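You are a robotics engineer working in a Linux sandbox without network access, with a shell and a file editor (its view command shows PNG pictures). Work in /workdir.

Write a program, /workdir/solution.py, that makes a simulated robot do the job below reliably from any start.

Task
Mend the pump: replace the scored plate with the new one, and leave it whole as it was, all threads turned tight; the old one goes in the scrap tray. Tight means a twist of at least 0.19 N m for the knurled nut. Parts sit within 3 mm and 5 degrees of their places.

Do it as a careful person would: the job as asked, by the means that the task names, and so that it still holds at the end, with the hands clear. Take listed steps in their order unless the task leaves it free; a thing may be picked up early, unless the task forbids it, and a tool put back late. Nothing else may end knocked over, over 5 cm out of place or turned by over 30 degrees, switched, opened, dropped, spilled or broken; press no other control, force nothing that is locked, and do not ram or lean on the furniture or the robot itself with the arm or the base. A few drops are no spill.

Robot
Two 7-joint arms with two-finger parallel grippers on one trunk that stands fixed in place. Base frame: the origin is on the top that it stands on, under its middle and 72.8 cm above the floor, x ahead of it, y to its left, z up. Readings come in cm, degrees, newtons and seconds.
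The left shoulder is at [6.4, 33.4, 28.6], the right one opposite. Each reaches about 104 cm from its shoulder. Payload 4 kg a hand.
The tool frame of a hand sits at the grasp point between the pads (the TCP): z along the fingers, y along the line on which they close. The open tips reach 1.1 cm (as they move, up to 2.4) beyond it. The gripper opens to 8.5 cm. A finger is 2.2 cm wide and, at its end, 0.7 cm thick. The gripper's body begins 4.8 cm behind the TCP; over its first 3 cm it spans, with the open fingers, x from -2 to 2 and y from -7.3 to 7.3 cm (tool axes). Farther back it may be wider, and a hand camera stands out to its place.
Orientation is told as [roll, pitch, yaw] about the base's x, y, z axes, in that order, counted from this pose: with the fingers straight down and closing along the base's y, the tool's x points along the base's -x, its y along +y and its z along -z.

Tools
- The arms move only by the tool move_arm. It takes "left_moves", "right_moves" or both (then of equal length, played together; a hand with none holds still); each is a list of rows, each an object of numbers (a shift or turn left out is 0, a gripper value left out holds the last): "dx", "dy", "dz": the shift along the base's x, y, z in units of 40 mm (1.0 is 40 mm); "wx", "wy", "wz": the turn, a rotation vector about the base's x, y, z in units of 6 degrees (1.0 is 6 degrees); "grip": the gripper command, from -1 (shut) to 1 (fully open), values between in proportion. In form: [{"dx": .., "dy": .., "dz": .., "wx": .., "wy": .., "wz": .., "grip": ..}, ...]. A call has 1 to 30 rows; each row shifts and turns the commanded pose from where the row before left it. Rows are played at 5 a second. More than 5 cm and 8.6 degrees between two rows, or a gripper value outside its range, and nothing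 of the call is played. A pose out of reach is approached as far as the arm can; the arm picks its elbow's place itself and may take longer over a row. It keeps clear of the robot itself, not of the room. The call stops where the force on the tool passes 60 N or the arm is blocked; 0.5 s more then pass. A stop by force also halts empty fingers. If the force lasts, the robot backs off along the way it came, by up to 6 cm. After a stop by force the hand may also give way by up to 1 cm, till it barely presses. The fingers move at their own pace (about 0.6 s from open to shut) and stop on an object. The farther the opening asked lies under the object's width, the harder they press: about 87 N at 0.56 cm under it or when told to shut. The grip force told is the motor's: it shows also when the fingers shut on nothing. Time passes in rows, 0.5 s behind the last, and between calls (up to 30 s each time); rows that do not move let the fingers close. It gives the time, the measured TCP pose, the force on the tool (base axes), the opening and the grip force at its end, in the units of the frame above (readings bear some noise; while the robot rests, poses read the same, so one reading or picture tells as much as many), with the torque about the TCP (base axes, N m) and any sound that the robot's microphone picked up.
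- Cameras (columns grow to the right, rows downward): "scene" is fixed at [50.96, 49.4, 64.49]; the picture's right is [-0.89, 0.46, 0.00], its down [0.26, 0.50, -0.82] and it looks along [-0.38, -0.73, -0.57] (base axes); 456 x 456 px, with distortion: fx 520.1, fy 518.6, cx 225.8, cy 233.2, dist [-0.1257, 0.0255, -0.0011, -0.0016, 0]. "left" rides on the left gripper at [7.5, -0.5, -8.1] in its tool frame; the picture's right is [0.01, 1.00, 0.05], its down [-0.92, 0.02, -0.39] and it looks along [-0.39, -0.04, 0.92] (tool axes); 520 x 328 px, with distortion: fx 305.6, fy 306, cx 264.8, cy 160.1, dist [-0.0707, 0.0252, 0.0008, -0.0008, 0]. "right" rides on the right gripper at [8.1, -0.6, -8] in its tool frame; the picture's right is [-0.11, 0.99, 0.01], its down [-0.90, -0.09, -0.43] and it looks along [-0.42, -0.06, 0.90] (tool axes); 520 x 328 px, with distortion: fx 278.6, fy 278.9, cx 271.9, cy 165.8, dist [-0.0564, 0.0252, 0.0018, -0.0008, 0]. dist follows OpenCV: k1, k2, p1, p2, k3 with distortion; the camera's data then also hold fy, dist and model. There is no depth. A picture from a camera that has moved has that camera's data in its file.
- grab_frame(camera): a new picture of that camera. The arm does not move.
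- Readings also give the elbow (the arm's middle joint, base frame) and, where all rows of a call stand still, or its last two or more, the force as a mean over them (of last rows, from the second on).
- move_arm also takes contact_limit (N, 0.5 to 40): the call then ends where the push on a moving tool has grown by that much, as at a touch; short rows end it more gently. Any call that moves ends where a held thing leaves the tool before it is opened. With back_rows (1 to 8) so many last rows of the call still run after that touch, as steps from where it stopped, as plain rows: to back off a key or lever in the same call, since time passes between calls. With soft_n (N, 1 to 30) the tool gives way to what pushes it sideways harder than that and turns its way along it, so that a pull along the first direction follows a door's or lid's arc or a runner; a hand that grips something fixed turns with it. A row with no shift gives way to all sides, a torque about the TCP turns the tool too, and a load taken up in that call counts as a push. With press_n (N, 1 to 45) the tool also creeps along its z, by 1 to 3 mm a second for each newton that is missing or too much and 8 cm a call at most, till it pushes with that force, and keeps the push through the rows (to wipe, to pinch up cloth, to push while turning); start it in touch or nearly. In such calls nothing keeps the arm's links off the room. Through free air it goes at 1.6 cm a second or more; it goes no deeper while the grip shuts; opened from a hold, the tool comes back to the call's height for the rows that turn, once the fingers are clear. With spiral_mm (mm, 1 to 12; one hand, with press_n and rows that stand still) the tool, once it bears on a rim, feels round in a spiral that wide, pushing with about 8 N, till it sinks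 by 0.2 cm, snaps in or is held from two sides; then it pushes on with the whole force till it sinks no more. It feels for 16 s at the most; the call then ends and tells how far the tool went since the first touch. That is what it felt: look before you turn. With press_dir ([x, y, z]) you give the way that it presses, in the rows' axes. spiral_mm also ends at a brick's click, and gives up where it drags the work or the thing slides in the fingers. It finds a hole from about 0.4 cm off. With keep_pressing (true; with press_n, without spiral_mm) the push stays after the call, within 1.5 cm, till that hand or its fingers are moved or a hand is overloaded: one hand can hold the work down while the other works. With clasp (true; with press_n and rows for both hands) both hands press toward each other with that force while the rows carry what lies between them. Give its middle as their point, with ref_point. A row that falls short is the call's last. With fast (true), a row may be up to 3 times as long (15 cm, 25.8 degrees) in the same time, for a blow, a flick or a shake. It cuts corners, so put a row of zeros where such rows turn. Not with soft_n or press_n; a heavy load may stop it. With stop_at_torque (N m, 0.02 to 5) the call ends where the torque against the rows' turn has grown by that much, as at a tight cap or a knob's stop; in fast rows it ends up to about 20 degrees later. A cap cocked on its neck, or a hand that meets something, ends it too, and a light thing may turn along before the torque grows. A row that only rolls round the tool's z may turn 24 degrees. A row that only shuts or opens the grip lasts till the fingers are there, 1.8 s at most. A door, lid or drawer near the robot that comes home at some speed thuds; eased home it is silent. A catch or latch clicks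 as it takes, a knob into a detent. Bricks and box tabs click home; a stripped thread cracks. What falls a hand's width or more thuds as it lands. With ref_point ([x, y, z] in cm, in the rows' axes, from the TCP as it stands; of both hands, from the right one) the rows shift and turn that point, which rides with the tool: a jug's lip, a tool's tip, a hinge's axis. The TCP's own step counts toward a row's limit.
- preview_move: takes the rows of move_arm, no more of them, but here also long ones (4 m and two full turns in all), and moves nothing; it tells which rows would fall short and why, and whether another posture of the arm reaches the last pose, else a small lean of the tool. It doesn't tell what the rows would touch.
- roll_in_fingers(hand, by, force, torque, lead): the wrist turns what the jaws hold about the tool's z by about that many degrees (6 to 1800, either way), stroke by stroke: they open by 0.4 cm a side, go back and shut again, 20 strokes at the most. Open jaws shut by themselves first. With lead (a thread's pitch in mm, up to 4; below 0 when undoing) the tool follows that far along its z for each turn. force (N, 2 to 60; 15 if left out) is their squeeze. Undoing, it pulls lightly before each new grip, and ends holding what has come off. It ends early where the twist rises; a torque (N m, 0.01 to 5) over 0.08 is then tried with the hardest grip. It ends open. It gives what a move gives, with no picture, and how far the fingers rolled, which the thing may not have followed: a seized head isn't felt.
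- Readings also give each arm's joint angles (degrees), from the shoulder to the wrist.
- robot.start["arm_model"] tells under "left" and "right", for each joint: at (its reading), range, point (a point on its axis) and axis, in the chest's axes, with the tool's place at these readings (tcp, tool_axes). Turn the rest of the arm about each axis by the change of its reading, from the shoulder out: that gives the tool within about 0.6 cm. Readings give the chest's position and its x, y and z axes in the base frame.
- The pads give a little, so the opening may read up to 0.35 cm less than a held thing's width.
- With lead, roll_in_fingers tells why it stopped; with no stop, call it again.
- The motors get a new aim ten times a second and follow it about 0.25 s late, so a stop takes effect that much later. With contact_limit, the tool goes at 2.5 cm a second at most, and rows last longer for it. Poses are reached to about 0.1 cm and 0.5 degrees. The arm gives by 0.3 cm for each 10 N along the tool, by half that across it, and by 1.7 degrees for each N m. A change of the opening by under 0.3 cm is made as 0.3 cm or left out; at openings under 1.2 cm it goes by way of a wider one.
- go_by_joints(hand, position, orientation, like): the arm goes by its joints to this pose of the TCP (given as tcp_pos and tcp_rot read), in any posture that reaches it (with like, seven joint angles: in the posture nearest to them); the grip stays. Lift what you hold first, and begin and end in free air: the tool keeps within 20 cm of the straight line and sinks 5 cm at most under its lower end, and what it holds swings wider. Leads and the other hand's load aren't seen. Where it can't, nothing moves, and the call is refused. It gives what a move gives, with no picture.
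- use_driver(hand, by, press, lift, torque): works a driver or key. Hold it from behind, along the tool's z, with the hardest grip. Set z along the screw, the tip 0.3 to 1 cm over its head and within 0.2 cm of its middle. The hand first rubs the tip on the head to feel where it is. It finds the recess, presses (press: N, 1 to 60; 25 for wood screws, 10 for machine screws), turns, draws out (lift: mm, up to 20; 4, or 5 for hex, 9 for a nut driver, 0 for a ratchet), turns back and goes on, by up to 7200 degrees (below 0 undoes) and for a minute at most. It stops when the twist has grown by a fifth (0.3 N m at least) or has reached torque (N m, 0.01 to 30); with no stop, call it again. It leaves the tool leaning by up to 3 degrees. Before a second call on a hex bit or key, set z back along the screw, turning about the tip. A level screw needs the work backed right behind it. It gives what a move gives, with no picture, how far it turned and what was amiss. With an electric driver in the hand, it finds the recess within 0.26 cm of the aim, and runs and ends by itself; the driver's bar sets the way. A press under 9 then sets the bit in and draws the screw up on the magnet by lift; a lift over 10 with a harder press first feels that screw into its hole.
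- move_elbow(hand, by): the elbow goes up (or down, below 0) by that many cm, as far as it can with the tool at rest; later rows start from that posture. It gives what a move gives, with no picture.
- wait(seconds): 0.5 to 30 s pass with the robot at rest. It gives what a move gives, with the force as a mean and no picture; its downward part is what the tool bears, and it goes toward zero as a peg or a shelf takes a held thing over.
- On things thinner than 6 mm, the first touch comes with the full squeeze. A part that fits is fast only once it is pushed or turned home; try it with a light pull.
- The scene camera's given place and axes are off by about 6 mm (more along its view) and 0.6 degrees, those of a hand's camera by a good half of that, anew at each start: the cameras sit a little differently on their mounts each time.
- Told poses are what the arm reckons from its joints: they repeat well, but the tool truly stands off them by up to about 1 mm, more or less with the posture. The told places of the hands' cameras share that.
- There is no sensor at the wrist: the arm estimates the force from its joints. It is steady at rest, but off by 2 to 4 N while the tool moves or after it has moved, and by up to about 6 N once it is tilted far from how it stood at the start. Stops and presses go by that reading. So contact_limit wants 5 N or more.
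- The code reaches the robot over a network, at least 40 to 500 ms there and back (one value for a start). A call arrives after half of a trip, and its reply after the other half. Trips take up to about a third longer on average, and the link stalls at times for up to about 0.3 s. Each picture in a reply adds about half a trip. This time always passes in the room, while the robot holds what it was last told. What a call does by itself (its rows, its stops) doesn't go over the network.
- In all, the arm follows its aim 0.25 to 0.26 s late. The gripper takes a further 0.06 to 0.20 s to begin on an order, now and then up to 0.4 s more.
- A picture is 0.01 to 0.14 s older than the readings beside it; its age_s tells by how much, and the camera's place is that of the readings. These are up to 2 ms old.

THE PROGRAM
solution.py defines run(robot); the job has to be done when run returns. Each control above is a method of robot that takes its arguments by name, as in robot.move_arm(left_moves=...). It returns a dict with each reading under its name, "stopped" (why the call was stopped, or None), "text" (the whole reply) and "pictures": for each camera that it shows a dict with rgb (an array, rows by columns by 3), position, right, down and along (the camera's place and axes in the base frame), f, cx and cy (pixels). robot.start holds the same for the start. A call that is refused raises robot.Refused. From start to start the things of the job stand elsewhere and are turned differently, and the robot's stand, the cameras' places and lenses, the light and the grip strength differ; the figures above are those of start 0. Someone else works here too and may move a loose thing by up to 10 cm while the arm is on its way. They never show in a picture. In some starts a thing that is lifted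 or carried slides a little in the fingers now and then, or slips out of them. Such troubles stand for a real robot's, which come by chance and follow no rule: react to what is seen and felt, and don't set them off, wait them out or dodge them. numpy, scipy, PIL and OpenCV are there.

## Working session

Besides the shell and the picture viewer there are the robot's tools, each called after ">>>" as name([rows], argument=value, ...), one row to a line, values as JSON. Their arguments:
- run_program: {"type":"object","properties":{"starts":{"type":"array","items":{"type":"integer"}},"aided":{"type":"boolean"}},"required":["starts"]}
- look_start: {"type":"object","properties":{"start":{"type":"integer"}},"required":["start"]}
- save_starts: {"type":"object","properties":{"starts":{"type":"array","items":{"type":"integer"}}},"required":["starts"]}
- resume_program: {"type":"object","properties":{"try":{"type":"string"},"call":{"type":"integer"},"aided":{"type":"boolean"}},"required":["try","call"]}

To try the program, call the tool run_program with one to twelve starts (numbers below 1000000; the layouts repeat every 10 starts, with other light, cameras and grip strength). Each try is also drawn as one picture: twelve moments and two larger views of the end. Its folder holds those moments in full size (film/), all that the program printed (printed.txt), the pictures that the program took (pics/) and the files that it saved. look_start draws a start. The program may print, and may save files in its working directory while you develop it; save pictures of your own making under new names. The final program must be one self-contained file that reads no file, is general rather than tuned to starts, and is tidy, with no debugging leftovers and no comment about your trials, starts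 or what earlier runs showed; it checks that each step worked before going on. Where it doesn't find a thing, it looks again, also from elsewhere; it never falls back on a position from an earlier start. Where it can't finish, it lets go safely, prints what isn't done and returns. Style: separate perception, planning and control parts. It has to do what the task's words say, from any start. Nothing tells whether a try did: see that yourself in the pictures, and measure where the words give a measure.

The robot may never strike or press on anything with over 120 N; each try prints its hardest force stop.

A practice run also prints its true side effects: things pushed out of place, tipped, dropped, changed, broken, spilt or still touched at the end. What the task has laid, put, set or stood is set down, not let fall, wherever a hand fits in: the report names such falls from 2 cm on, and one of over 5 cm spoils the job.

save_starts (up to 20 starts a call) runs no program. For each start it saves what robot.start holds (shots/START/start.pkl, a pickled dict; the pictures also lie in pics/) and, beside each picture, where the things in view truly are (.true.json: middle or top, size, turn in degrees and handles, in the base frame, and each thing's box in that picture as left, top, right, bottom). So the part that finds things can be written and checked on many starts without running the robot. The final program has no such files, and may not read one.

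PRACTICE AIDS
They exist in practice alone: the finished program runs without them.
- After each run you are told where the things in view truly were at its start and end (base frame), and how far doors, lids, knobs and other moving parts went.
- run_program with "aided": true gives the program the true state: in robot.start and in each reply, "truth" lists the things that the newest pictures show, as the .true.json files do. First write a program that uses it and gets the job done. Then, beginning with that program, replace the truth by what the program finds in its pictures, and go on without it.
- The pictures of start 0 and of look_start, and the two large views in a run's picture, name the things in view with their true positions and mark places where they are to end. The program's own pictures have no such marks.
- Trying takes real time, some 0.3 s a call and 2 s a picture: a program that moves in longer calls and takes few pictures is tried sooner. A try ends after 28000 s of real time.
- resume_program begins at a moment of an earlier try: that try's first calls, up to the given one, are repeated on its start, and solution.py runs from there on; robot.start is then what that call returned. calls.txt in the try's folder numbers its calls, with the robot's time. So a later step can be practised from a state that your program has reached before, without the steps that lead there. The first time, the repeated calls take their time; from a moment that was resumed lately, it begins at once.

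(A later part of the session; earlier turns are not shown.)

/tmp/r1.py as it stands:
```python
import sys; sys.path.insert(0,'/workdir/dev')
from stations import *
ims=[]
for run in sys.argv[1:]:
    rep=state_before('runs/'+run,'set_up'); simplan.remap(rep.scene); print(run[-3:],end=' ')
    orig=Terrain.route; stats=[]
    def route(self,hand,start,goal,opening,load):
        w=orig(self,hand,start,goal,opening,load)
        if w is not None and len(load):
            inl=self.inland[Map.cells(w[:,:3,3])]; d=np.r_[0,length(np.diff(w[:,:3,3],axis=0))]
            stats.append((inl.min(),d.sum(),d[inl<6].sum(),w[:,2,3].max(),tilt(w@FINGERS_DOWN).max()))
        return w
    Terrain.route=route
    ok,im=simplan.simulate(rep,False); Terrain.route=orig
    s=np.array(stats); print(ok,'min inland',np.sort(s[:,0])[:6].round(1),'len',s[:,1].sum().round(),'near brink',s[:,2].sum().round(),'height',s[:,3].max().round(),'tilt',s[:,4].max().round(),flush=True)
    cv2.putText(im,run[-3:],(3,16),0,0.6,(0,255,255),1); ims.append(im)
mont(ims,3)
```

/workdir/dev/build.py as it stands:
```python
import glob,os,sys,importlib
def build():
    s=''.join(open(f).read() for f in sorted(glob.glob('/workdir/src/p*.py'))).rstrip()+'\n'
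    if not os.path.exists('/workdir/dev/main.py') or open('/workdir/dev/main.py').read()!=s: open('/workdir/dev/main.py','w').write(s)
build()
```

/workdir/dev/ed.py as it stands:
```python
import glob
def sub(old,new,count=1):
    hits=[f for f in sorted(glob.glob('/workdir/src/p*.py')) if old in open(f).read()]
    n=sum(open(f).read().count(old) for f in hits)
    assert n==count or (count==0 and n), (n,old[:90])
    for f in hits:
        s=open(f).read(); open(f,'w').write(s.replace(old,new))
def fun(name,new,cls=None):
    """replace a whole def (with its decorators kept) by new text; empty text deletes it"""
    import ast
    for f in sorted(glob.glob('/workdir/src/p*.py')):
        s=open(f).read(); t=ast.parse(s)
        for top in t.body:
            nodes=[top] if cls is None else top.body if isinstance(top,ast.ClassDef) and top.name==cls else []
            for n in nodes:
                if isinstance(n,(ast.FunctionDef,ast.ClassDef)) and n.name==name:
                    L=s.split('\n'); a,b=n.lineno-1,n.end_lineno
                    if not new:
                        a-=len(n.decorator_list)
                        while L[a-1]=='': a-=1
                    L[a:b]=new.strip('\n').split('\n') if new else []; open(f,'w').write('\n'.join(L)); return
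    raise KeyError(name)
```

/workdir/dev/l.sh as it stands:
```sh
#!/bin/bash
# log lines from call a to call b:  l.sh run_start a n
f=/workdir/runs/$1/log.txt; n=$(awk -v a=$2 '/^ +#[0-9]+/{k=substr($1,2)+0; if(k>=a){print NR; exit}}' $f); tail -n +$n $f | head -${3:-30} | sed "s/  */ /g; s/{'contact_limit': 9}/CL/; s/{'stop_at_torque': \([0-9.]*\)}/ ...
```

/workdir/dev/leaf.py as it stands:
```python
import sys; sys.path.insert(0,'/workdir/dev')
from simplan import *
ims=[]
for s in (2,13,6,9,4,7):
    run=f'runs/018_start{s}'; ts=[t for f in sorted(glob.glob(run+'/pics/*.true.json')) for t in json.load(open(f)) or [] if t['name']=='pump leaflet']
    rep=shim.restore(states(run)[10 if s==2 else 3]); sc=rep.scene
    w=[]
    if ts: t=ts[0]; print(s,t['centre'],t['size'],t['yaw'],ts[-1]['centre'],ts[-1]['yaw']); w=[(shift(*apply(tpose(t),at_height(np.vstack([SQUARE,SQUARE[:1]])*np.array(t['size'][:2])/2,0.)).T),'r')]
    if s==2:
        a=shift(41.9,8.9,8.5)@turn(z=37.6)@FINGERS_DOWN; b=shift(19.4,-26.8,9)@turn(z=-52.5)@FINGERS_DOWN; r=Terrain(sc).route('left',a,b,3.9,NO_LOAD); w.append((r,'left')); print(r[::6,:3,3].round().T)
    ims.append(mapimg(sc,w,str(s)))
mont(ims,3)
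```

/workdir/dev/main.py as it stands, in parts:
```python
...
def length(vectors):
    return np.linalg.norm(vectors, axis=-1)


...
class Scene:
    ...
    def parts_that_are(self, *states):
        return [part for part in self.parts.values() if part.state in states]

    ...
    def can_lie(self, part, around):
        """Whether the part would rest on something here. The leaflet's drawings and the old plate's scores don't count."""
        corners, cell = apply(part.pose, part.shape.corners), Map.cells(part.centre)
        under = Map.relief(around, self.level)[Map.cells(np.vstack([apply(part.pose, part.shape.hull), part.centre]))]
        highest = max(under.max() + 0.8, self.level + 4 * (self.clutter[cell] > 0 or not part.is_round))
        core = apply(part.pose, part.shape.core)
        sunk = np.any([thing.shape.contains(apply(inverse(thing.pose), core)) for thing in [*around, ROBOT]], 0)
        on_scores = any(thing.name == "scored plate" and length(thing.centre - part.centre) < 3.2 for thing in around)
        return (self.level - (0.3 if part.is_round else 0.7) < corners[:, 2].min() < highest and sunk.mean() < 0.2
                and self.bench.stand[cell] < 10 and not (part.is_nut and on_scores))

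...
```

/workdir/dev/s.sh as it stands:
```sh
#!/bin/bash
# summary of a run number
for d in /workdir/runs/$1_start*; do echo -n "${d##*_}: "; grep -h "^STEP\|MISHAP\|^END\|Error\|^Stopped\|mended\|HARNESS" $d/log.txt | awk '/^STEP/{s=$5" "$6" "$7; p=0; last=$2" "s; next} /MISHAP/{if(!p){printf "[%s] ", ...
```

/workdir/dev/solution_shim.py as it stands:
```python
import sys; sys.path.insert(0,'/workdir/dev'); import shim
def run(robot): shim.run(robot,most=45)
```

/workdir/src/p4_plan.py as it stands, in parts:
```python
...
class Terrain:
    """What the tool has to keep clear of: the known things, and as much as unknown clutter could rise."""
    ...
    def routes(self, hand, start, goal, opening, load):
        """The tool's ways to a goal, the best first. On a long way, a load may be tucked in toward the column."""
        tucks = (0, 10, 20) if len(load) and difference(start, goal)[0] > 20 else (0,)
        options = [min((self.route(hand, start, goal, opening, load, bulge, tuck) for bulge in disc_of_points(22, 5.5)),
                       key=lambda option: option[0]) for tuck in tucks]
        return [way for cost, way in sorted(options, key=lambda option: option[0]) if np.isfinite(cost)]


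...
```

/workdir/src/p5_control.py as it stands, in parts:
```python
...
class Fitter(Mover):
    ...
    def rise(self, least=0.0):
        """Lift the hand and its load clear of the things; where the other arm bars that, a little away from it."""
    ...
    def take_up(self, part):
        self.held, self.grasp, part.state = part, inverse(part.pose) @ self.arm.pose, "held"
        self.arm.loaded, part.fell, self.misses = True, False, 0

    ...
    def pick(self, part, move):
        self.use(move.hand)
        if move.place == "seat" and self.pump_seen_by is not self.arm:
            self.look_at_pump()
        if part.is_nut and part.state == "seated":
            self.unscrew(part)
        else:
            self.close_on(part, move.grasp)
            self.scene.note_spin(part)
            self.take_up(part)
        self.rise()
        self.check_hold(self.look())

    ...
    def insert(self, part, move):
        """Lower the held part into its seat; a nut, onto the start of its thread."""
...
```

```bash
cd /workdir && sed -i 's/\.route(/.route1(/g' dev/fuzz.py dev/leaf.py dev/simplan.py && cat >> dev/dv.py <<'EOF'
Terrain.route1=lambda self,*a: (self.routes(*a)+[None])[0]
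EOF
sed -i 's/Terrain.route\b/Terrain.route1/g' /tmp/r1.py && time python /tmp/r1.py 035_start{420,421,422,333,424,425,426,427,428,429}; ls -d runs/*start*5 | tr '\n' ' '
```

```text
420 True min inland [6.8 6.8 6.8 6.8 9.2 9.3] len 509.0 near brink 0.0 height 15.0 tilt 38.0
421 True min inland [6.4 6.4 6.8 6.8 7.6 7.6] len 441.0 near brink 0.0 height 14.0 tilt 25.0
422 True min inland [10.1 10.1 19.9 19.9 21.  21. ] len 582.0 near brink 0.0 height 14.0 tilt 40.0
333 True min inland [10.6 10.6 15.7 15.7 16.6 19.6] len 590.0 near brink 0.0 height 30.0 tilt 20.0
424 True min inland [5.9 5.9 6.4 6.9 7.4 7.4] len 533.0 near brink 0.0 height 15.0 tilt 27.0
425 True min inland [5.2 5.2 6.  6.  6.8 6.8] len 646.0 near brink 33.0 height 15.0 tilt 20.0
426 True min inland [13.2 13.2 18.8 18.8 18.8 18.8] len 624.0 near brink 0.0 height 15.0 tilt 38.0
427 True min inland [6.4 6.4 7.2 7.2 7.6 7.6] len 476.0 near brink 0.0 height 15.0 tilt 19.0
428 True min inland [5.6 5.6 5.6 5.6 7.6 7.6] len 490.0 near brink 3.0 height 15.0 tilt 31.0
429 True min inland [10.  10.  12.8 12.8 20.4 20.4] len 626.0 near brink 0.0 height 21.0 tilt 20.0
runs/002_start15 runs/008_start15 runs/016_start5 runs/018_start5 runs/020_start205 runs/023_start215 runs/024_start225 runs/025_start235 runs/026_start245 runs/027_start265 runs/029_start275 runs/030_start285 runs/033_start405 runs/035_start425 
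real	2m2.483s
user	2m1.801s
sys	0m0.491s
```

```bash
cd /workdir && bash dev/l.sh 035_start420 545 70 200
```

```text
 #547 1191.0 r 21 [12.1 6.36 6.54] [-4.4 -19.5 -83.9] F [2 -1 1] Mz -0.15 w 8.51 0.0 q [53 56 -51 92 38 73 -20] 
 #548 1192.5 r 2 [12.11 6.34 6.54] [-4.4 -19.5 -83.9] F [2 -1 1] Mz -0.15 w 7.33 0.1 q [53 56 -51 92 38 73 -20] 
 602 spot new plate True 0.66/0.66/0.66x1 loose (12.11,4.55,0.66 h94.1 t3.6) ERR [0.03 -0.14 -0.02] yaw 0.1 tt 0 0.0s
 #550 1194.4 r 2 [12.14 6.18 6.65] [-4 -19.9 -84.6] F [2 -1 -1] Mz 0.09 w 7.33 0.0 q [53 56 -51 92 38 74 -21] 
 #551 1195.7 r 2 [12.17 6.18 6.53] [-3.6 -20.2 -84.7] F [0 0 2] Mz 0.0 w 7.33 0.1 q [54 56 -51 92 38 74 -21] 
 #552 1198.2 r 8 CL [12.15 6.16 3.1 ] [-3.6 -20.3 -84.7] F [2 1 -0] Mz -0.16 w 7.33 0.0 q [54 60 -49 93 41 71 -23] 
 606 spot new plate True 0.69/0.69/0.69x1 loose (12.13,4.62,0.68 h94.1 t2.3) ERR [0.04 -0.08 0 ] yaw 0.1 tt 0 0.0s
 #554 1200.0 r 2 [12.07 6.21 3.13] [-2.9 -20.2 -85 ] F [1 0 -1] Mz -0.11 w 7.33 0.2 q [55 60 -49 93 41 71 -24] 
 #555 1201.3 r 2 [12.19 6.27 3.1 ] [-2.1 -20.2 -85.2] F [2 2 1] Mz -0.07 w 7.33 0.0 q [55 59 -49 93 41 71 -24] 
 #556 1202.6 r 2 [12.08 6.27 3.09] [-2.9 -20.2 -84.9] F [2 2 -2] Mz -0.05 w 7.33 0.1 q [55 60 -49 93 41 71 -23] 
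 #557 1204.8 r 2 [12.07 6.27 3.08] [-2.9 -20.3 -85 ] F [2 2 -2] Mz -0.06 w 4.88 32.7 q [55 60 -49 93 41 71 -23] 
 612 spot_held new plate True 0.68/0.73/0.24x13 held (12.12,4.64,0.68 h94.2 t1.0) ERR [0.03 -0.06 0 ] yaw 0.2 tt 0 0.1s
 plan move new plate seat Move(16,right,seat,(20.10,-22.83,2.75 h94.0 t0.0)) 0.0s
 put new plate Move(16,right,seat,(20.10,-22.83,2.75 h94.0 t0.0))
 insert new plate Move(16,right,seat,(20.10,-22.83,2.75 h94.0 t0.0))
 #559 1208.3 r move_elbow {'by': 15} [12.05 6.28 3.07] [-2.9 -20.2 -84.9] F [1 1 -3] Mz -0.02 w 4.88 31.8 q [81 48 -2 94 3 58 10] ['right hand out of reach, approached as far as the arm can']
 #561 1213.8 r 21 [20.01 -21.18 12.08] [-1.6 -20.3 -85.3] F [1 1 -5] Mz -0.02 w 4.85 31.4 q [61 16 3 136 14 46 26] 
 616 spot_held new plate True 0.12/0.72/0.39x13 held (20.09,-22.76,9.31 h94.1 t8.1) ERR [-0.01 -0 -0.08] yaw 0.1 tt 8 0.1s
 616 shows_pump True 0.24/0.24/0.24x1 (20.10,-22.83,-0.79 h94.0 t0.0) ERR [-0 0.07 -0.01] yaw 0.0 tt 0 0.0s
 #563 1216.0 r 3 [20.01 -20.91 12.1 ] [-0.6 -27.8 -85.8] F [2 1 -5] Mz -0.04 w 4.85 31.8 q [67 22 5 132 15 52 20] 
 #564 1217.7 r 4 CL [19.95 -20.9 11.03] [-0.8 -28.5 -85.7] F [3 3 -4] Mz -0.19 w 4.85 31.0 q [68 24 5 132 16 50 19] 
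 #565 1220.2 r 16 CL [19.89 -20.95 8.58] [-0.7 -28.7 -85.7] F [1 -0 -3] Mz -0.02 w 4.85 31.4 q [68 28 5 133 16 45 17] STOP stopped in row 8 (right hand): force 
 #566 1221.6 r 10 CL [19.9 -20.95 8.58] [-0.8 -28.7 -85.7] F [0 -0 -3] Mz -0.04 w 4.85 31.6 q [68 28 5 133 16 45 17] STOP stopped in row 2 (right hand): force 
 #567 1225.9 r 17 [19.89 -20.88 8.56] [-1.2 -28.7 -85.6] F [2 -0 3] Mz -0.07 w 4.85 31.3 q [67 28 5 133 16 45 18] 
 #568 1227.2 r 10 CL [19.89 -20.89 8.56] [-1.2 -28.6 -85.6] F [2 -0 -4] Mz 0.06 w 4.85 31.6 q [67 28 5 133 16 45 18] STOP stopped in row 2 (right hand): force 
 #569 1231.5 r 17 [19.88 -20.87 8.56] [-1 -28.6 -85.8] F [2 0 3] Mz -0.05 w 4.85 31.3 q [67 28 5 133 16 45 17] 
 #570 1232.9 r 10 CL [19.88 -20.87 8.56] [-1 -28.6 -85.8] F [2 0 -4] Mz -0.03 w 4.85 31.2 q [67 28 5 133 16 45 17] STOP stopped in row 2 (right hand): force 
 #571 1237.2 r 17 [19.86 -20.77 8.56] [-1.1 -28.5 -85.9] F [1 4 4] Mz -0.16 w 4.85 31.6 q [67 28 4 133 16 45 17] 
 #572 1238.5 r 10 CL [19.86 -20.77 8.56] [-1.2 -28.5 -85.9] F [2 2 -3] Mz -0.16 w 4.85 32.2 q [66 28 4 133 16 45 17] STOP stopped in row 2 (right hand): force 
 #573 1242.7 r 17 [19.84 -20.75 8.56] [-1.2 -28.3 -85.6] F [1 3 2] Mz -0.37 w 4.85 31.4 q [66 28 4 133 16 45 17] 
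 #574 1244.1 r 10 CL [19.84 -20.75 8.56] [-1.2 -28.3 -85.6] F [3 1 -4] Mz -0.36 w 4.85 31.0 q [66 28 4 133 17 45 17] STOP stopped in row 2 (right hand): force 
 #575 1248.4 r 17 [19.84 -20.71 8.33] [-1 -28.4 -85.9] F [1 2 -4] Mz -0.05 w 4.85 31.1 q [66 29 4 133 17 45 16] 
MISHAP #575 the new plate doesn't go into its seat
Trying anew, as the new plate doesn't go into its seat.
 recover
 #576 1249.8 r 11 CL [19.9 -20.84 8.33] [-0.9 -28.4 -86 ] F [5 -2 -4] Mz -0.18 w 4.85 31.2 q [66 29 4 133 17 44 16] STOP stopped in row 2 (right hand): force 
 #577 1254.0 r 17 [19.87 -20.86 8.34] [-0.9 -28.3 -85.9] F [2 4 -14] Mz -0.17 w 4.85 31.2 q [66 29 4 133 17 44 16] 
 #578 1255.5 r 11 CL [19.9 -20.97 8.38] [-0.9 -28.4 -85.9] F [1 2 -4] Mz -0.1 w 4.85 31.2 q [66 29 4 134 17 44 16] STOP stopped in row 3 (right hand): force 
 #579 1259.7 r 17 [19.85 -20.79 8.44] [-1.3 -28.5 -85.7] F [1 3 -9] Mz -0.15 w 4.85 31.3 q [66 29 3 133 17 45 17] 
 #580 1261.1 r 11 CL [19.87 -20.9 8.46] [-1.2 -28.5 -85.8] F [2 -0 -3] Mz 0.04 w 4.85 31.5 q [66 29 3 133 17 45 16] STOP stopped in row 3 (right hand): force 
 #581 1265.4 r 17 [19.83 -20.7 8.56] [-1.2 -28.4 -85.9] F [0 3 -4] Mz -0.09 w 4.85 31.7 q [66 28 3 133 17 45 16] 
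 #582 1266.8 r 11 CL [19.88 -20.81 8.55] [-1.1 -28.4 -86 ] F [2 -1 -4] Mz -0.08 w 4.85 31.3 q [66 28 3 133 17 45 16] STOP stopped in row 2 (right hand): force 
 #583 1271.0 r 17 [19.83 -20.84 8.57] [-0.9 -28.4 -85.8] F [0 1 -9] Mz 0.04 w 4.85 31.7 q [66 28 3 133 17 45 16] 
 #584 1272.4 r 11 CL [19.87 -20.85 8.57] [-0.8 -28.4 -86 ] F [3 1 -6] Mz -0.04 w 4.85 31.0 q [66 28 3 133 17 45 16] STOP stopped in row 2 (right hand): force 
 #585 1276.7 r 17 [19.87 -20.84 8.59] [-0.9 -28.3 -86 ] F [1 1 -13] Mz -0.03 w 4.85 31.2 q [65 28 2 133 17 45 16] 
 #586 1278.0 r 11 CL [19.85 -20.99 8.65] [-0.9 -28.5 -86.2] F [4 -2 -6] Mz -0.21 w 4.85 31.2 q [65 28 2 133 18 45 16] STOP stopped in row 2 (right hand): force 
 #587 1282.3 r 17 [19.84 -20.73 8.67] [-1.2 -28.6 -85.9] F [2 3 -8] Mz -0.18 w 4.85 31.3 q [65 28 2 133 17 46 16] 
 #588 1283.7 r 11 CL [19.88 -20.98 8.68] [-1.1 -28.7 -85.7] F [4 -2 -7] Mz -0.13 w 4.85 30.7 q [65 28 2 133 18 46 16] STOP stopped in row 2 (right hand): force 
 #589 1287.9 r 17 [19.81 -20.74 8.69] [-1 -28.4 -85.7] F [0 2 -13] Mz -0.13 w 4.85 31.2 q [65 28 2 133 18 46 16] 
 #590 1289.3 r 11 CL [19.88 -20.96 8.76] [-0.9 -28.6 -85.8] F [4 -2 -6] Mz -0.07 w 4.85 31.4 q [65 28 2 133 18 46 15] STOP stopped in row 3 (right hand): force 
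 #591 1290.7 r 10 CL [19.86 -20.9 8.85] [-0.9 -28.6 -85.8] F [4 -2 -6] Mz -0.04 w 4.85 31.1 q [65 28 2 133 18 46 16] STOP stopped in row 3 (right hand): force 
 #592 1295.0 r 17 [19.82 -20.77 8.87] [-0.9 -28.3 -86.2] F [1 2 -12] Mz -0.1 w 4.85 31.3 q [65 28 2 133 18 46 15] 
 #593 1296.4 r 10 CL [19.85 -20.95 8.93] [-0.8 -28.4 -86.4] F [3 -0 -5] Mz -0.04 w 4.85 31.3 q [64 28 2 133 18 46 15] STOP stopped in row 2 (right hand): force 
 #594 1300.7 r 17 [19.8 -20.74 8.97] [-0.9 -28.3 -86.1] F [-1 1 -8] Mz 0.06 w 4.85 31.4 q [64 28 1 133 18 46 15] 
 #595 1302.1 r 10 CL [19.91 -20.91 8.98] [-0.7 -28.4 -86.3] F [3 -2 -3] Mz -0.04 w 4.85 31.6 q [64 28 1 133 18 46 15] STOP stopped in row 3 (right hand): force 
 #596 1306.4 r 17 [19.81 -20.72 9 ] [-1.1 -28.4 -86 ] F [-0 0 -14] Mz 0.04 w 4.85 31.4 q [64 28 1 133 18 46 15] 
MISHAP #596 the new plate doesn't come free
Trying anew, as the new plate doesn't come free.
 recover
 #597 1307.8 r 10 CL [19.9 -20.76 9.01] [-0.9 -28.3 -86.4] F [3 -1 -4] Mz -0.09 w 4.85 31.2 q [64 28 1 133 18 46 15] STOP stopped in row 3 (right hand): force 
 #598 1312.1 r 17 [19.85 -20.67 9.02] [-1.1 -28.3 -86.1] F [2 3 -10] Mz -0.13 w 4.85 31.4 q [64 28 1 133 18 46 15] 
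 #599 1313.4 r 9 CL [19.87 -20.83 9.06] [-1 -28.3 -86.2] F [1 -1 -2] Mz -0.04 w 4.85 31.2 q [64 28 1 133 18 46 15] STOP stopped in row 2 (right hand): force 
 #600 1317.7 r 17 [19.86 -20.64 9.12] [-0.9 -28.7 -86 ] F [-1 3 -8] Mz -0.01 w 4.85 31.7 q [64 28 0 132 18 47 15] 
 #601 1319.1 r 9 CL [19.85 -20.75 9.1 ] [-0.8 -28.6 -85.9] F [0 -1 -5] Mz 0.12 w 4.85 31.7 q [64 28 0 133 18 47 15] STOP stopped in row 2 (right hand): force 
 #602 1323.3 r 17 [19.85 -20.76 9.11] [-1 -28.3 -86.1] F [-1 1 -14] Mz 0.06 w 4.85 31.1 q [64 27 0 133 18 47 15] 
 #603 1324.7 r 9 CL [19.9 -20.78 9.22] [-0.7 -28.3 -86.3] F [5 -0 -5] Mz -0.13 w 4.85 31.2 q [64 27 0 133 18 47 15] STOP stopped in row 3 (right hand): force 
 #604 1329.0 r 17 [19.77 -20.65 9.29] [-1.1 -28.5 -85.9] F [-0 2 -5] Mz 0.0 w 4.85 31.3 q [63 27 0 132 18 47 15] 
 #605 1330.4 r 9 CL [19.84 -20.75 9.28] [-0.9 -28.5 -86.1] F [4 -2 -4] Mz -0.03 w 4.85 31.1 q [63 27 0 133 18 47 14] STOP stopped in row 2 (right hand): force 
 #606 1334.7 r 17 [19.82 -20.7 9.3 ] [-1.2 -28.4 -86 ] F [0 1 -13] Mz -0.11 w 4.85 31.0 q [63 27 0 132 18 47 15] 
 #607 1336.0 r 9 CL [19.88 -20.93 9.36] [-1.1 -28.5 -86.2] F [2 -2 -5] Mz -0.17 w 4.85 31.5 q [63 27 0 133 18 47 15] STOP stopped in row 3 (right hand): force 
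```

```bash
cd /workdir && cat > /tmp/e3.py <<'EOF'
import sys; sys.path.insert(0,'/workdir/dev')
from ed import *
sub('''        """Whether the part would rest on something here. The leaflet's drawings and the old plate's scores don't count."""
''','''        """Whether the part would rest on something here.

        What only looks like it doesn't count: the leaflet's drawings, another loose part, or the old plate's scores.
        """
''')
sub('''        on_scores = any(thing.name == "scored plate" and length(thing.centre - part.centre) < 3.2 for thing in around)
''','''        mistaken = any(length(other.centre - part.centre) < (3.2 if part.is_nut and other.name == "scored plate" else 1.2)
                       for other in self.parts_that_are("loose") if other in around)
''')
sub('''and not (part.is_nut and on_scores))''','''and not mistaken)''')
sub('''            self.take_up(part)
        self.rise()
''','''            self.take_up(part)
        self.rise(1.5)
''')
EOF
python /tmp/e3.py && python dev/build.py && awk '{ if (length($0)>126) print FILENAME": "FNR": "length($0) }' src/*.py; cat dev/solution_shim.py | head -20; grep -n "seal\|gear case\|cover" src/p1_shapes.py | head
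```

```text
import sys; sys.path.insert(0,'/workdir/dev'); import shim
def run(robot): shim.run(robot,most=45)
239:    "gear case": plate_design(4.94, 1.48, 3.42, "grey", 4.05, STUD_TOP),
242:    "seal plate": plate_design(5.22, 0.51, 1.55, "orange", 5.57, SHAFT_TOP),
243:    "cover": plate_design(5.5, 1.095, 1.55, "green", 6.14, SHAFT_TOP),
```

```bash
cd /workdir && cat > /tmp/e4.py <<'EOF'
import sys; sys.path.insert(0,'/workdir/dev')
from ed import *
sub('''        mistaken = any(length(other.centre - part.centre) < (3.2 if part.is_nut and other.name == "scored plate" else 1.2)
                       for other in self.parts_that_are("loose") if other in around)
''','''        doubles = {other: 3.2 if part.is_nut and other.name == "scored plate" else float(other.is_round == part.is_round)
                   for other in self.parts_that_are("loose") if other in around}
        mistaken = any(length((other.centre - part.centre)[:2]) < gap for other, gap in doubles.items())
''')
EOF
python /tmp/e4.py && python dev/build.py && awk '{ if (length($0)>126) print FILENAME": "FNR": "length($0) }' src/*.py; cp dev/solution_shim.py solution.py; rm -rf /tmp/src_036; cp -r src /tmp/src_036; df -h /workdir | tail -1
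```

```text
/dev/vda        252G   13G   69G  16% /
```

>>> run_program(starts=[440,441,442,443,444,445,446,447,448,449,455,450], aided=true)

```text
start 440: the program ran to its end; ended at 1222 s after 626 calls; force stops 0; side effects: gp cover on the floor; picture: runs/036_start440/film.png
truly, at the start (base frame, cm): new plate middle [12.1, 4.6, 1.0], turned 94.0 degrees; gear case middle [20.1, -22.9, 4.2], turned 94.0 degrees; seal plate middle [20.1, -22.9, 5.3], turned 94.0 degrees; pump cover middle [20.1, -22.9, 6.2], turned 94.0 degrees; shaft coupling middle [20.2, -24.3, 8.4], turned 94.0 degrees; knurled nut middle [20.5, -28.8, 7.7], turned 158.0 degrees; knurled nut middle [19.7, -16.9, 7.7], turned -59.0 degrees; scored plate middle [20.1, -22.9, 3.1], turned 94.0 degrees
truly, at the end (base frame, cm):

start 441: the program ran to its end; ended at 2090 s after 1116 calls; force stops 0; side effects: none; picture: runs/036_start441/film.png
truly, at the start (base frame, cm): new plate middle [9.8, 16.0, 0.5], turned 100.0 degrees; gear case middle [21.8, -10.3, 4.0], turned 102.0 degrees; seal plate middle [21.8, -10.3, 5.1], turned 102.0 degrees; pump cover middle [21.8, -10.3, 5.9], turned 102.0 degrees; shaft coupling middle [22.1, -11.7, 8.0], turned 102.0 degrees; knurled nut middle [23.0, -15.8, 7.4], turned -57.0 degrees; knurled nut middle [20.6, -4.8, 7.4], turned 8.0 degrees; scored plate middle [21.8, -10.3, 2.9], turned 102.0 degrees; scrap tray top [22.1, -34.8, -0.4], turned 90.0 degrees; scrap tray middle [22.1, -34.8, 1.0], turned 90.0 degrees; pump base middle [21.8, -10.3, 3.5], turned 102.0 degrees
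truly, at the end (base frame, cm): new plate middle [21.7, -10.3, 2.9], turned 102.0 degrees; gear case middle [21.8, -10.3, 4.0], turned 102.0 degrees; drive gear middle [22.0, -11.7, 6.0], turned 102.0 degrees; idler gear middle [21.4, -8.9, 4.8], turned 119.0 degrees; seal plate middle [21.7, -10.2, 5.0], turned 102.0 degrees; pump cover middle [21.7, -10.3, 5.9], turned 102.0 degrees; shaft coupling middle [22.0, -11.7, 8.0], turned 102.0 degrees; knurled nut middle [22.9, -15.8, 7.2], turned 168.0 degrees; knurled nut middle [20.6, -4.7, 7.2], turned -126.0 degrees; scored plate middle [22.0, -34.8, 0.0], turned 90.0 degrees; scrap tray top [22.1, -34.8, -0.4], turned 90.0 degrees

start 442: the program ran to its end; ended at 2991 s after 1481 calls; force stops 0; side effects: none; picture: runs/036_start442/film.png
truly, at the start (base frame, cm): new plate middle [39.9, -49.8, 0.9], turned -53.0 degrees; gear case middle [18.0, -31.3, 4.1], turned -52.0 degrees; idler gear middle [18.9, -32.4, 4.9], turned -34.0 degrees; seal plate middle [18.0, -31.3, 5.1], turned -52.0 degrees; pump cover middle [18.0, -31.3, 6.0], turned -52.0 degrees; shaft coupling middle [17.2, -30.2, 8.1], turned -52.0 degrees; knurled nut middle [14.6, -26.9, 7.3], turned -52.0 degrees; knurled nut middle [21.4, -35.7, 7.4], turned 108.0 degrees; scored plate middle [18.0, -31.3, 3.1], turned -52.0 degrees; scrap tray top [14.6, 4.2, -0.2], turned -48.0 degrees; pump leaflet middle [50.2, -18.2, 12.4], turned -60.0 degrees; plate rest middle [36.7, -42.9, 0.2], turned -102.0 degrees; scrap tray middle [14.6, 4.2, 1.2], turned -48.0 degrees; pump base middle [18.0, -31.3, 3.6], turned -52.0 degrees
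truly, at the end (base frame, cm): new plate middle [18.0, -31.5, 3.1], turned -52.0 degrees; gear case middle [18.0, -31.5, 4.1], turned -52.0 degrees; idler gear middle [18.8, -32.6, 4.9], turned 2.0 degrees; seal plate middle [18.0, -31.5, 5.1], turned -53.0 degrees; pump cover middle [18.0, -31.6, 6.0], turned -52.0 degrees; shaft coupling middle [17.1, -30.4, 8.0], turned -54.0 degrees; knurled nut middle [14.6, -27.1, 7.3], turned -163.0 degrees; knurled nut middle [21.4, -35.9, 7.3], turned -41.0 degrees; scored plate middle [15.4, 3.4, 0.2], turned -49.0 degrees; scrap tray top [14.6, 4.1, -0.2], turned -48.0 degrees

start 443: the program ran to its end; ended at 1863 s after 1148 calls; force stops 0; side effects: none; picture: runs/036_start443/film.png
truly, at the start (base frame, cm): new plate middle [5.3, 13.0, 0.0], turned -142.0 degrees; gear case middle [22.5, 35.7, 4.5], turned -139.0 degrees; seal plate middle [22.5, 35.7, 5.5], turned -139.0 degrees; pump cover middle [22.5, 35.7, 6.4], turned -139.0 degrees; shaft coupling middle [23.6, 36.6, 8.5], turned -139.0 degrees; knurled nut middle [26.8, 39.4, 7.7], turned -139.0 degrees; knurled nut middle [18.2, 32.0, 7.8], turned 84.0 degrees; scored plate middle [22.5, 35.7, 3.4], turned -139.0 degrees; scrap tray top [43.4, 62.0, 0.1], turned -110.0 degrees; pump leaflet middle [46.0, 16.5, 13.9], turned -148.0 degrees; scrap tray middle [43.4, 62.0, 1.4], turned -110.0 degrees; pump base middle [22.5, 35.7, 4.0], turned -139.0 degrees
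truly, at the end (base frame, cm): new plate middle [22.5, 35.7, 3.4], turned -139.0 degrees; gear case middle [22.5, 35.7, 4.5], turned -139.0 degrees; idler gear middle [21.4, 34.7, 5.3], turned -122.0 degrees; seal plate middle [22.5, 35.7, 5.5], turned -139.0 degrees; pump cover middle [22.5, 35.7, 6.4], turned -139.0 degrees; shaft coupling middle [23.5, 36.6, 8.5], turned -139.0 degrees; knurled nut middle [26.8, 39.4, 7.7], turned -129.0 degrees; knurled nut middle [18.2, 32.0, 7.7], turned -130.0 degrees; scored plate middle [43.4, 62.0, 0.4], turned -110.0 degrees; scrap tray top [43.4, 62.0, 0.1], turned -110.0 degrees; pump leaflet middle [46.0, 16.5, 13.9], turned -148.0 degrees

start 444: the program ran to its end; ended at 1887 s after 952 calls; force stops 0; side effects: none; picture: runs/036_start444/film.png
truly, at the start (base frame, cm): new plate middle [7.1, 12.2, 0.9], turned 101.0 degrees; gear case middle [18.8, -13.9, 4.4], turned 102.0 degrees; idler gear middle [18.5, -12.5, 5.2], turned 120.0 degrees; pump cover middle [18.8, -13.9, 6.3], turned 102.0 degrees; shaft coupling middle [19.1, -15.4, 8.5], turned 102.0 degrees; knurled nut middle [20.0, -19.6, 7.7], turned -137.0 degrees; knurled nut middle [17.6, -8.3, 7.8], turned 52.0 degrees; scrap tray top [22.3, -39.4, -0.1], turned 109.0 degrees; scrap tray middle [22.3, -39.4, 1.2], turned 109.0 degrees
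truly, at the end (base frame, cm): gear case middle [18.8, -13.8, 4.4], turned 102.0 degrees; drive gear middle [19.1, -15.2, 6.4], turned 102.0 degrees; idler gear middle [18.5, -12.4, 5.2], turned 119.0 degrees; seal plate middle [18.8, -13.8, 5.5], turned 102.0 degrees; pump cover middle [22.0, 21.0, 0.1], turned 147.0 degrees; shaft coupling middle [8.1, -11.1, 1.1], turned -49.0 degrees; knurled nut middle [28.0, -25.0, 0.3], turned -45.0 degrees; knurled nut middle [22.0, 1.0, 0.3], turned 114.0 degrees; scored plate middle [21.9, -38.5, 0.2], turned 109.0 degrees; scrap tray top [22.3, -39.4, -0.1], turned 109.0 degrees; plate rest middle [5.1, 16.1, 0.2], turned 57.0 degrees

start 445: the program ran to its end; ended at 4372 s after 3052 calls; force stops 0; side effects: none; picture: runs/036_start445/film.png
truly, at the start (base frame, cm): new plate middle [7.3, 16.1, 0.8], turned 84.0 degrees; gear case middle [10.9, -12.4, 4.4], turned 85.0 degrees; seal plate middle [10.9, -12.4, 5.4], turned 85.0 degrees; pump cover middle [10.9, -12.4, 6.2], turned 85.0 degrees; shaft coupling middle [10.8, -13.8, 8.3], turned 85.0 degrees; knurled nut middle [10.5, -18.0, 7.7], turned -93.0 degrees; knurled nut middle [11.4, -6.8, 7.5], turned 85.0 degrees; scored plate middle [10.9, -12.4, 3.3], turned 85.0 degrees; scrap tray top [20.9, -40.1, 0.0], turned 86.0 degrees; scrap tray middle [20.9, -40.1, 1.3], turned 86.0 degrees
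truly, at the end (base frame, cm): new plate middle [10.9, -12.4, 3.3], turned 85.0 degrees; gear case middle [10.8, -12.4, 4.4], turned 85.0 degrees; seal plate middle [10.9, -12.3, 5.4], turned 85.0 degrees; pump cover middle [10.9, -12.3, 6.2], turned 85.0 degrees; knurled nut middle [11.3, -6.8, 7.5], turned 154.0 degrees; scored plate middle [20.8, -39.0, 0.3], turned 86.0 degrees; scrap tray top [20.9, -40.1, 0.0], turned 86.0 degrees

start 446: the program ran to its end; ended at 2544 s after 1323 calls; force stops 0; side effects: none; picture: runs/036_start446/film.png
truly, at the start (base frame, cm): new plate middle [20.3, -44.6, 1.7], turned -81.0 degrees; gear case middle [11.2, -17.5, 4.8], turned -83.0 degrees; seal plate middle [11.2, -17.5, 5.9], turned -83.0 degrees; pump cover middle [11.2, -17.5, 6.7], turned -83.0 degrees; shaft coupling middle [11.1, -16.1, 8.9], turned -83.0 degrees; knurled nut middle [10.6, -11.8, 8.1], turned -83.0 degrees; knurled nut middle [11.9, -23.2, 8.2], turned 125.0 degrees; scored plate middle [11.2, -17.5, 3.7], turned -83.0 degrees; scrap tray top [17.1, 8.7, 0.3], turned -103.0 degrees; pump leaflet middle [47.5, -25.4, 13.9], turned -85.0 degrees; plate rest middle [19.4, -47.7, 0.8], turned -140.0 degrees
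truly, at the end (base frame, cm): new plate middle [11.1, -17.5, 3.7], turned -84.0 degrees; gear case middle [11.2, -17.6, 4.8], turned -83.0 degrees; seal plate middle [11.2, -17.6, 5.9], turned -83.0 degrees; pump cover middle [11.1, -17.6, 6.7], turned -83.0 degrees; shaft coupling middle [11.0, -16.2, 8.9], turned -83.0 degrees; knurled nut middle [10.5, -11.9, 8.0], turned -36.0 degrees; knurled nut middle [11.8, -23.2, 8.0], turned -90.0 degrees; scored plate middle [16.8, 7.6, 0.7], turned -103.0 degrees; scrap tray top [17.1, 8.7, 0.3], turned -103.0 degrees; scrap tray middle [17.1, 8.7, 1.6], turned -103.0 degrees

start 447: the program ran to its end; ended at 2239 s after 1306 calls; force stops 0; side effects: none; picture: runs/036_start447/film.png
truly, at the start (base frame, cm): new plate middle [12.8, 11.4, 1.5], turned 81.0 degrees; gear case middle [14.9, -17.1, 4.9], turned 82.0 degrees; idler gear middle [15.1, -15.7, 5.7], turned 100.0 degrees; pump cover middle [14.9, -17.1, 6.8], turned 82.0 degrees; shaft coupling middle [14.7, -18.6, 9.1], turned 82.0 degrees; knurled nut middle [14.1, -23.0, 8.5], turned 178.0 degrees; knurled nut middle [15.7, -11.3, 8.3], turned -108.0 degrees; scrap tray top [25.4, -47.1, 0.2], turned 96.0 degrees; scrap tray middle [25.4, -47.1, 1.6], turned 96.0 degrees
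truly, at the end (base frame, cm): idler gear middle [15.0, -15.8, 5.7], turned 98.0 degrees; pump cover middle [14.9, -17.3, 6.8], turned 82.0 degrees; shaft coupling middle [14.7, -18.8, 9.1], turned 82.0 degrees; knurled nut middle [14.0, -23.1, 8.2], turned 159.0 degrees; knurled nut middle [15.6, -11.4, 8.2], turned 2.0 degrees; scored plate middle [25.3, -47.1, 0.6], turned -84.0 degrees; scrap tray top [25.4, -47.1, 0.2], turned 96.0 degrees

start 448: the program ran to its end; ended at 2486 s after 1312 calls; force stops 0; side effects: none; picture: runs/036_start448/film.png
truly, at the start (base frame, cm): new plate middle [10.6, 3.9, 1.1], turned 99.0 degrees; gear case middle [21.5, -22.6, 4.4], turned 100.0 degrees; seal plate middle [21.5, -22.6, 5.5], turned 100.0 degrees; pump cover middle [21.5, -22.6, 6.4], turned 100.0 degrees; shaft coupling middle [21.8, -24.0, 8.6], turned 100.0 degrees; knurled nut middle [22.6, -28.4, 7.9], turned 70.0 degrees; knurled nut middle [20.5, -16.8, 8.0], turned 102.0 degrees; scored plate middle [21.5, -22.6, 3.3], turned 100.0 degrees; scrap tray middle [18.8, -56.5, 1.3], turned 83.0 degrees; pump base middle [21.5, -22.6, 3.9], turned 100.0 degrees
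truly, at the end (base frame, cm): new plate middle [21.5, -22.6, 3.3], turned 100.0 degrees; gear case middle [21.5, -22.6, 4.4], turned 100.0 degrees; idler gear middle [21.3, -21.1, 5.3], turned 116.0 degrees; seal plate middle [21.5, -22.6, 5.5], turned 100.0 degrees; pump cover middle [21.5, -22.6, 6.4], turned 100.0 degrees; shaft coupling middle [21.8, -24.0, 8.6], turned 102.0 degrees; knurled nut middle [22.5, -28.4, 7.8], turned -129.0 degrees; knurled nut middle [20.5, -16.8, 7.8], turned 23.0 degrees; scored plate middle [18.7, -56.5, 0.2], turned -97.0 degrees; scrap tray top [18.8, -56.5, -0.2], turned 83.0 degrees

start 449: the program ran to its end; ended at 1996 s after 1204 calls; force stops 0; side effects: none; picture: runs/036_start449/film.png
truly, at the start (base frame, cm): new plate middle [18.4, -22.7, 0.7], turned -95.0 degrees; gear case middle [14.2, 5.7, 3.9], turned -94.0 degrees; idler gear middle [14.1, 4.3, 4.7], turned -76.0 degrees; seal plate middle [14.2, 5.7, 4.9], turned -94.0 degrees; pump cover middle [14.2, 5.7, 5.7], turned -94.0 degrees; shaft coupling middle [14.3, 7.1, 7.8], turned -94.0 degrees; knurled nut middle [14.6, 11.3, 7.3], turned -163.0 degrees; knurled nut middle [13.9, 0.1, 7.1], turned 105.0 degrees; scored plate middle [14.2, 5.7, 2.8], turned -94.0 degrees; scrap tray top [24.6, 28.8, -0.5], turned -69.0 degrees; pump leaflet middle [44.0, -9.0, 11.8], turned -107.0 degrees; scrap tray middle [24.6, 28.8, 0.9], turned -69.0 degrees; plate rest middle [17.4, -19.6, -0.2], turned -126.0 degrees; pump base middle [14.2, 5.7, 3.4], turned -94.0 degrees
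truly, at the end (base frame, cm): new plate middle [14.2, 5.6, 2.8], turned -94.0 degrees; gear case middle [14.2, 5.6, 3.9], turned -94.0 degrees; drive gear middle [14.2, 7.0, 5.8], turned -93.0 degrees; idler gear middle [14.0, 4.2, 4.7], turned -77.0 degrees; seal plate middle [14.1, 5.6, 4.9], turned -94.0 degrees; pump cover middle [14.2, 5.7, 5.7], turned -94.0 degrees; shaft coupling middle [14.2, 7.0, 7.8], turned -94.0 degrees; knurled nut middle [14.6, 11.2, 7.0], turned 116.0 degrees; knurled nut middle [13.8, 0.1, 7.0], turned 63.0 degrees; scored plate middle [24.5, 28.8, -0.1], turned -69.0 degrees; scrap tray top [24.6, 28.8, -0.5], turned -69.0 degrees; pump leaflet middle [44.0, -9.0, 11.8], turned -107.0 degrees

start 455: the program ran to its end; ended at 2260 s after 1485 calls; force stops 0; side effects: none; picture: runs/036_start455/film.png
truly, at the start (base frame, cm): new plate middle [7.3, 16.0, 1.4], turned 85.0 degrees; gear case middle [10.9, -12.4, 4.4], turned 85.0 degrees; idler gear middle [11.1, -11.0, 5.2], turned 103.0 degrees; pump cover middle [10.9, -12.4, 6.2], turned 85.0 degrees; shaft coupling middle [10.8, -13.8, 8.3], turned 85.0 degrees; knurled nut middle [10.5, -18.0, 7.7], turned -93.0 degrees; knurled nut middle [11.4, -6.8, 7.5], turned 85.0 degrees; scrap tray top [20.9, -40.1, 0.0], turned 86.0 degrees; scrap tray middle [20.9, -40.1, 1.3], turned 86.0 degrees
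truly, at the end (base frame, cm): new plate middle [10.9, -12.3, 3.3], turned 85.0 degrees; gear case middle [10.9, -12.3, 4.4], turned 85.0 degrees; idler gear middle [11.0, -10.9, 5.2], turned 104.0 degrees; pump cover middle [11.0, -12.3, 6.2], turned 85.0 degrees; shaft coupling middle [10.8, -13.7, 8.3], turned 84.0 degrees; knurled nut middle [10.5, -17.9, 7.5], turned 59.0 degrees; knurled nut middle [11.4, -6.7, 7.5], turned 165.0 degrees; scored plate middle [20.9, -38.9, 0.3], turned 85.0 degrees; scrap tray top [20.9, -40.1, 0.0], turned 86.0 degrees

start 450: the program ran to its end; ended at 2772 s after 1658 calls; force stops 0; side effects: none; picture: runs/036_start450/film.png
truly, at the start (base frame, cm): new plate middle [12.1, 4.7, 1.0], turned 94.0 degrees; gear case middle [20.1, -22.8, 4.2], turned 94.0 degrees; seal plate middle [20.1, -22.8, 5.3], turned 94.0 degrees; pump cover middle [20.1, -22.8, 6.2], turned 94.0 degrees; shaft coupling middle [20.2, -24.3, 8.4], turned 94.0 degrees; knurled nut middle [20.5, -28.8, 7.7], turned 158.0 degrees; knurled nut middle [19.7, -16.9, 7.7], turned -59.0 degrees; scored plate middle [20.1, -22.8, 3.1], turned 94.0 degrees; scrap tray top [3.8, -57.4, -0.5], turned 59.0 degrees
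truly, at the end (base frame, cm): new plate middle [19.9, -22.8, 3.1], turned 94.0 degrees; gear case middle [19.9, -22.8, 4.2], turned 94.0 degrees; seal plate middle [20.0, -22.8, 5.3], turned 94.0 degrees; pump cover middle [19.9, -22.7, 6.2], turned 93.0 degrees; shaft coupling middle [20.0, -24.3, 8.4], turned 93.0 degrees; knurled nut middle [20.3, -28.7, 7.6], turned 133.0 degrees; knurled nut middle [19.5, -16.9, 7.6], turned -160.0 degrees; scored plate middle [3.7, -57.4, -0.1], turned -121.0 degrees; scrap tray top [3.8, -57.4, -0.5], turned 59.0 degrees
```

```bash
cd /workdir; bash dev/s.sh 036 | cut -c1-1500
```

```text
start440: [take_off cover ]  #429 a part slipped out of the fingers;[scrap scored plate]  #565 the scored plate isn't to be seen in the fingers; #574 the scored plate isn't to be seen in the fingers; #577 the scored plate isn't to be seen in the fingers; #580 the scored plate isn't to be seen in the fingers; #583 the scored plate isn't to be seen in the fingers; #586 the scored plate isn't to be seen in the fingers; #589 the scored plate isn't to be seen in the fingers; #592 the scored plate isn't to be seen in the fingers; #595 the scored plate isn't to be seen in the fingers; #598 the scored plate isn't to be seen in the fingers; #601 the scored plate isn't to be seen in the fingers; #604 the scored plate isn't to be seen in the fingers; #607 the scored plate isn't to be seen in the fingers; #610 the scored plate isn't to be seen in the fingers; #613 the scored plate isn't to be seen in the fingers; #616 the scored plate isn't to be seen in the fingers; Stopped, as the scored plate isn't to be seen in the fingers. Not done: put the scored plate in the scrap tray; fit the new plate; fit the gear case;  last #624 withdraw   | END t=1222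 real=2745
start441:  The pump is mended. last #1114 withdraw   | END t=2090 real=4752
start442: [take_off coupling ]  #99 something is in the way of the coupling;[take_off idler gear]  #467 a part slipped out of the fingers;[take_off drive gear]  #532 a part slipped out of the fingers; #606 the drive gear isn't where it was; #654 the drive gear isn't where it was; #698 the drive gear isn't where it was; The pump is mended. last #1479 withdraw   | END t=2991 real=5186
start443:  The pump is mended. last #1146 withdraw   | END t=1863 real=3694
start444: [fit seal plate]  #637 the seal plate isn't where it was; #871 the arm has no way to where it is needed; #872 the arm has no way to where it is needed; #873 the arm has no way to where it is needed; #874 the arm has no way to where it is needed; #875 the arm has no way to where it is needed; #875 the arm can't get a look; #888 the arm has no way to where it is needed; #890 the arm has no way to where it is needed; #892 the arm has no way to where it is needed; #894 the arm has no way to where it is needed; #896 the arm has no way to where it is needed; #896 the arm can't get a look; #898 the arm has no way to where it is needed; #900 the arm has no way to where it is needed; #902 the arm has no way to where it is needed; #904 the arm has no way to where it is needed; #906 the arm has no way to where it is needed; #906 the arm can't get a look; #908 the arm has no way to where it is needed; #910 the arm has no way to where it is needed; #912 the arm has no way to where it is needed; #914 the arm has no way to where it is needed; #916 the arm has no way to where it is needed; #916 the arm can't get a look; #918 the arm has no way to where it is needed; #920 the arm has no way to where it is needed; #922 the arm has no way to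 where it is needed; #924 the arm has no way to where it is needed; #926 the arm has no way to where it is needed; #926 the arm can't get a look; #928 the arm has no way to where it is needed; #930 the arm has no way to where it is needed; #932 the
start445: [fit second nut]  #1056 the second nut doesn't get tight; #1181 the second nut doesn't get tight; #1312 the second nut doesn't get tight; #1441 the second nut doesn't get tight; #1559 the second nut doesn't get tight; #1682 the second nut doesn't get tight; #1779 the second nut doesn't get tight; #1885 the second nut doesn't get tight;[fit first nut]  #2212 the first nut doesn't get tight; #2324 the first nut doesn't get tight; #2447 the first nut doesn't get tight; #2537 the first nut doesn't get tight; #2662 the first nut doesn't get tight; #2781 the first nut doesn't get tight; #2908 the first nut doesn't get tight; The pump is mended. last #3049 withdraw   | END t=4372 real=9938
start446: [fit new plate]  #564 the new plate has moved;[fit seal plate]  #700 the seal plate isn't where it was;[fit second nut]  #770 a part slipped out of the fingers; The pump is mended. last #1321 withdraw   | END t=2543 real=4565
start447: [fit seal plate]  #673 a part slipped out of the fingers; The pump is mended. last #1304 withdraw   | END t=2239 real=4563
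start448: [take_off cover ]  #379 a part slipped out of the fingers;[take_off drive gear]  #464 a part slipped out of the fingers; The pump is mended. last #1310 withdraw   | END t=2486 real=4769
start449:  The pump is mended. last #1202 withdraw   | END t=1996 real=4134
start450: [take_off idler gear]  #438 the pump isn't where it was;[scrap scored plate]  #559 a part slipped out of the fingers;[fit new plate]  #625 the new plate isn't to be seen in the fingers; #628 a part slipped out of the fingers;[fit first nut]  #1500 the first nut doesn't get tight; The pump is mended. last #1655 withdraw   | END t=2771 real=5546
start455: [fit new plate]  #589 the new plate doesn't go into its seat;[fit second nut]  #781 a part slipped out of the fingers; #823 the second nut has moved; #832 the arm fell short; The pump is mended. last #1483 withdraw   | END t=2260 real=4959
```

```bash
cd /workdir && for d in runs/036_start*; do echo $d $(ls -tr --time-style=+%H:%M -l $d/state_*.pkl 2>/dev/null | sed -n '1p;$p' | awk '{print $6}') $(stat -c %y $d/log.txt | cut -c12-16) $(stat -c %y $d/film.png | cut -c12-16); done; for d in runs/035_start42[05]; do echo $d $(ls -tr --time-style=+%H:%M -l $d/state_*.pkl 2>/dev/null | sed -n '1p;$p' | awk '{print $6}') $(stat -c %y $d/log.txt | cut -c12-16) $(stat -c %y $d/film.png | cut -c12-16); done; nproc; uptime
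```

```text
runs/036_start440 22:00 22:46 22:46 00:00
runs/036_start441 22:01 23:20 23:20 00:00
runs/036_start442 21:59 23:26 23:26 00:00
runs/036_start443 21:59 23:01 23:01 00:00
runs/036_start444 21:59 22:35 22:55 00:00
runs/036_start445 22:01 00:46 00:46 00:00
runs/036_start446 21:59 23:15 23:15 00:00
runs/036_start447 22:00 23:16 23:16 00:00
runs/036_start448 22:01 23:20 23:20 00:00
runs/036_start449 22:00 23:09 23:09 00:00
runs/036_start450 22:01 23:33 23:33 00:00
runs/036_start455 22:00 23:23 23:23 00:00
runs/035_start420 19:27 21:03 21:04 00:00
runs/035_start425 19:27 20:43 20:43 00:00
2
 05:23:54 up 1 day,  7:50,  0 users,  load average: 0.00, 0.00, 0.00
```

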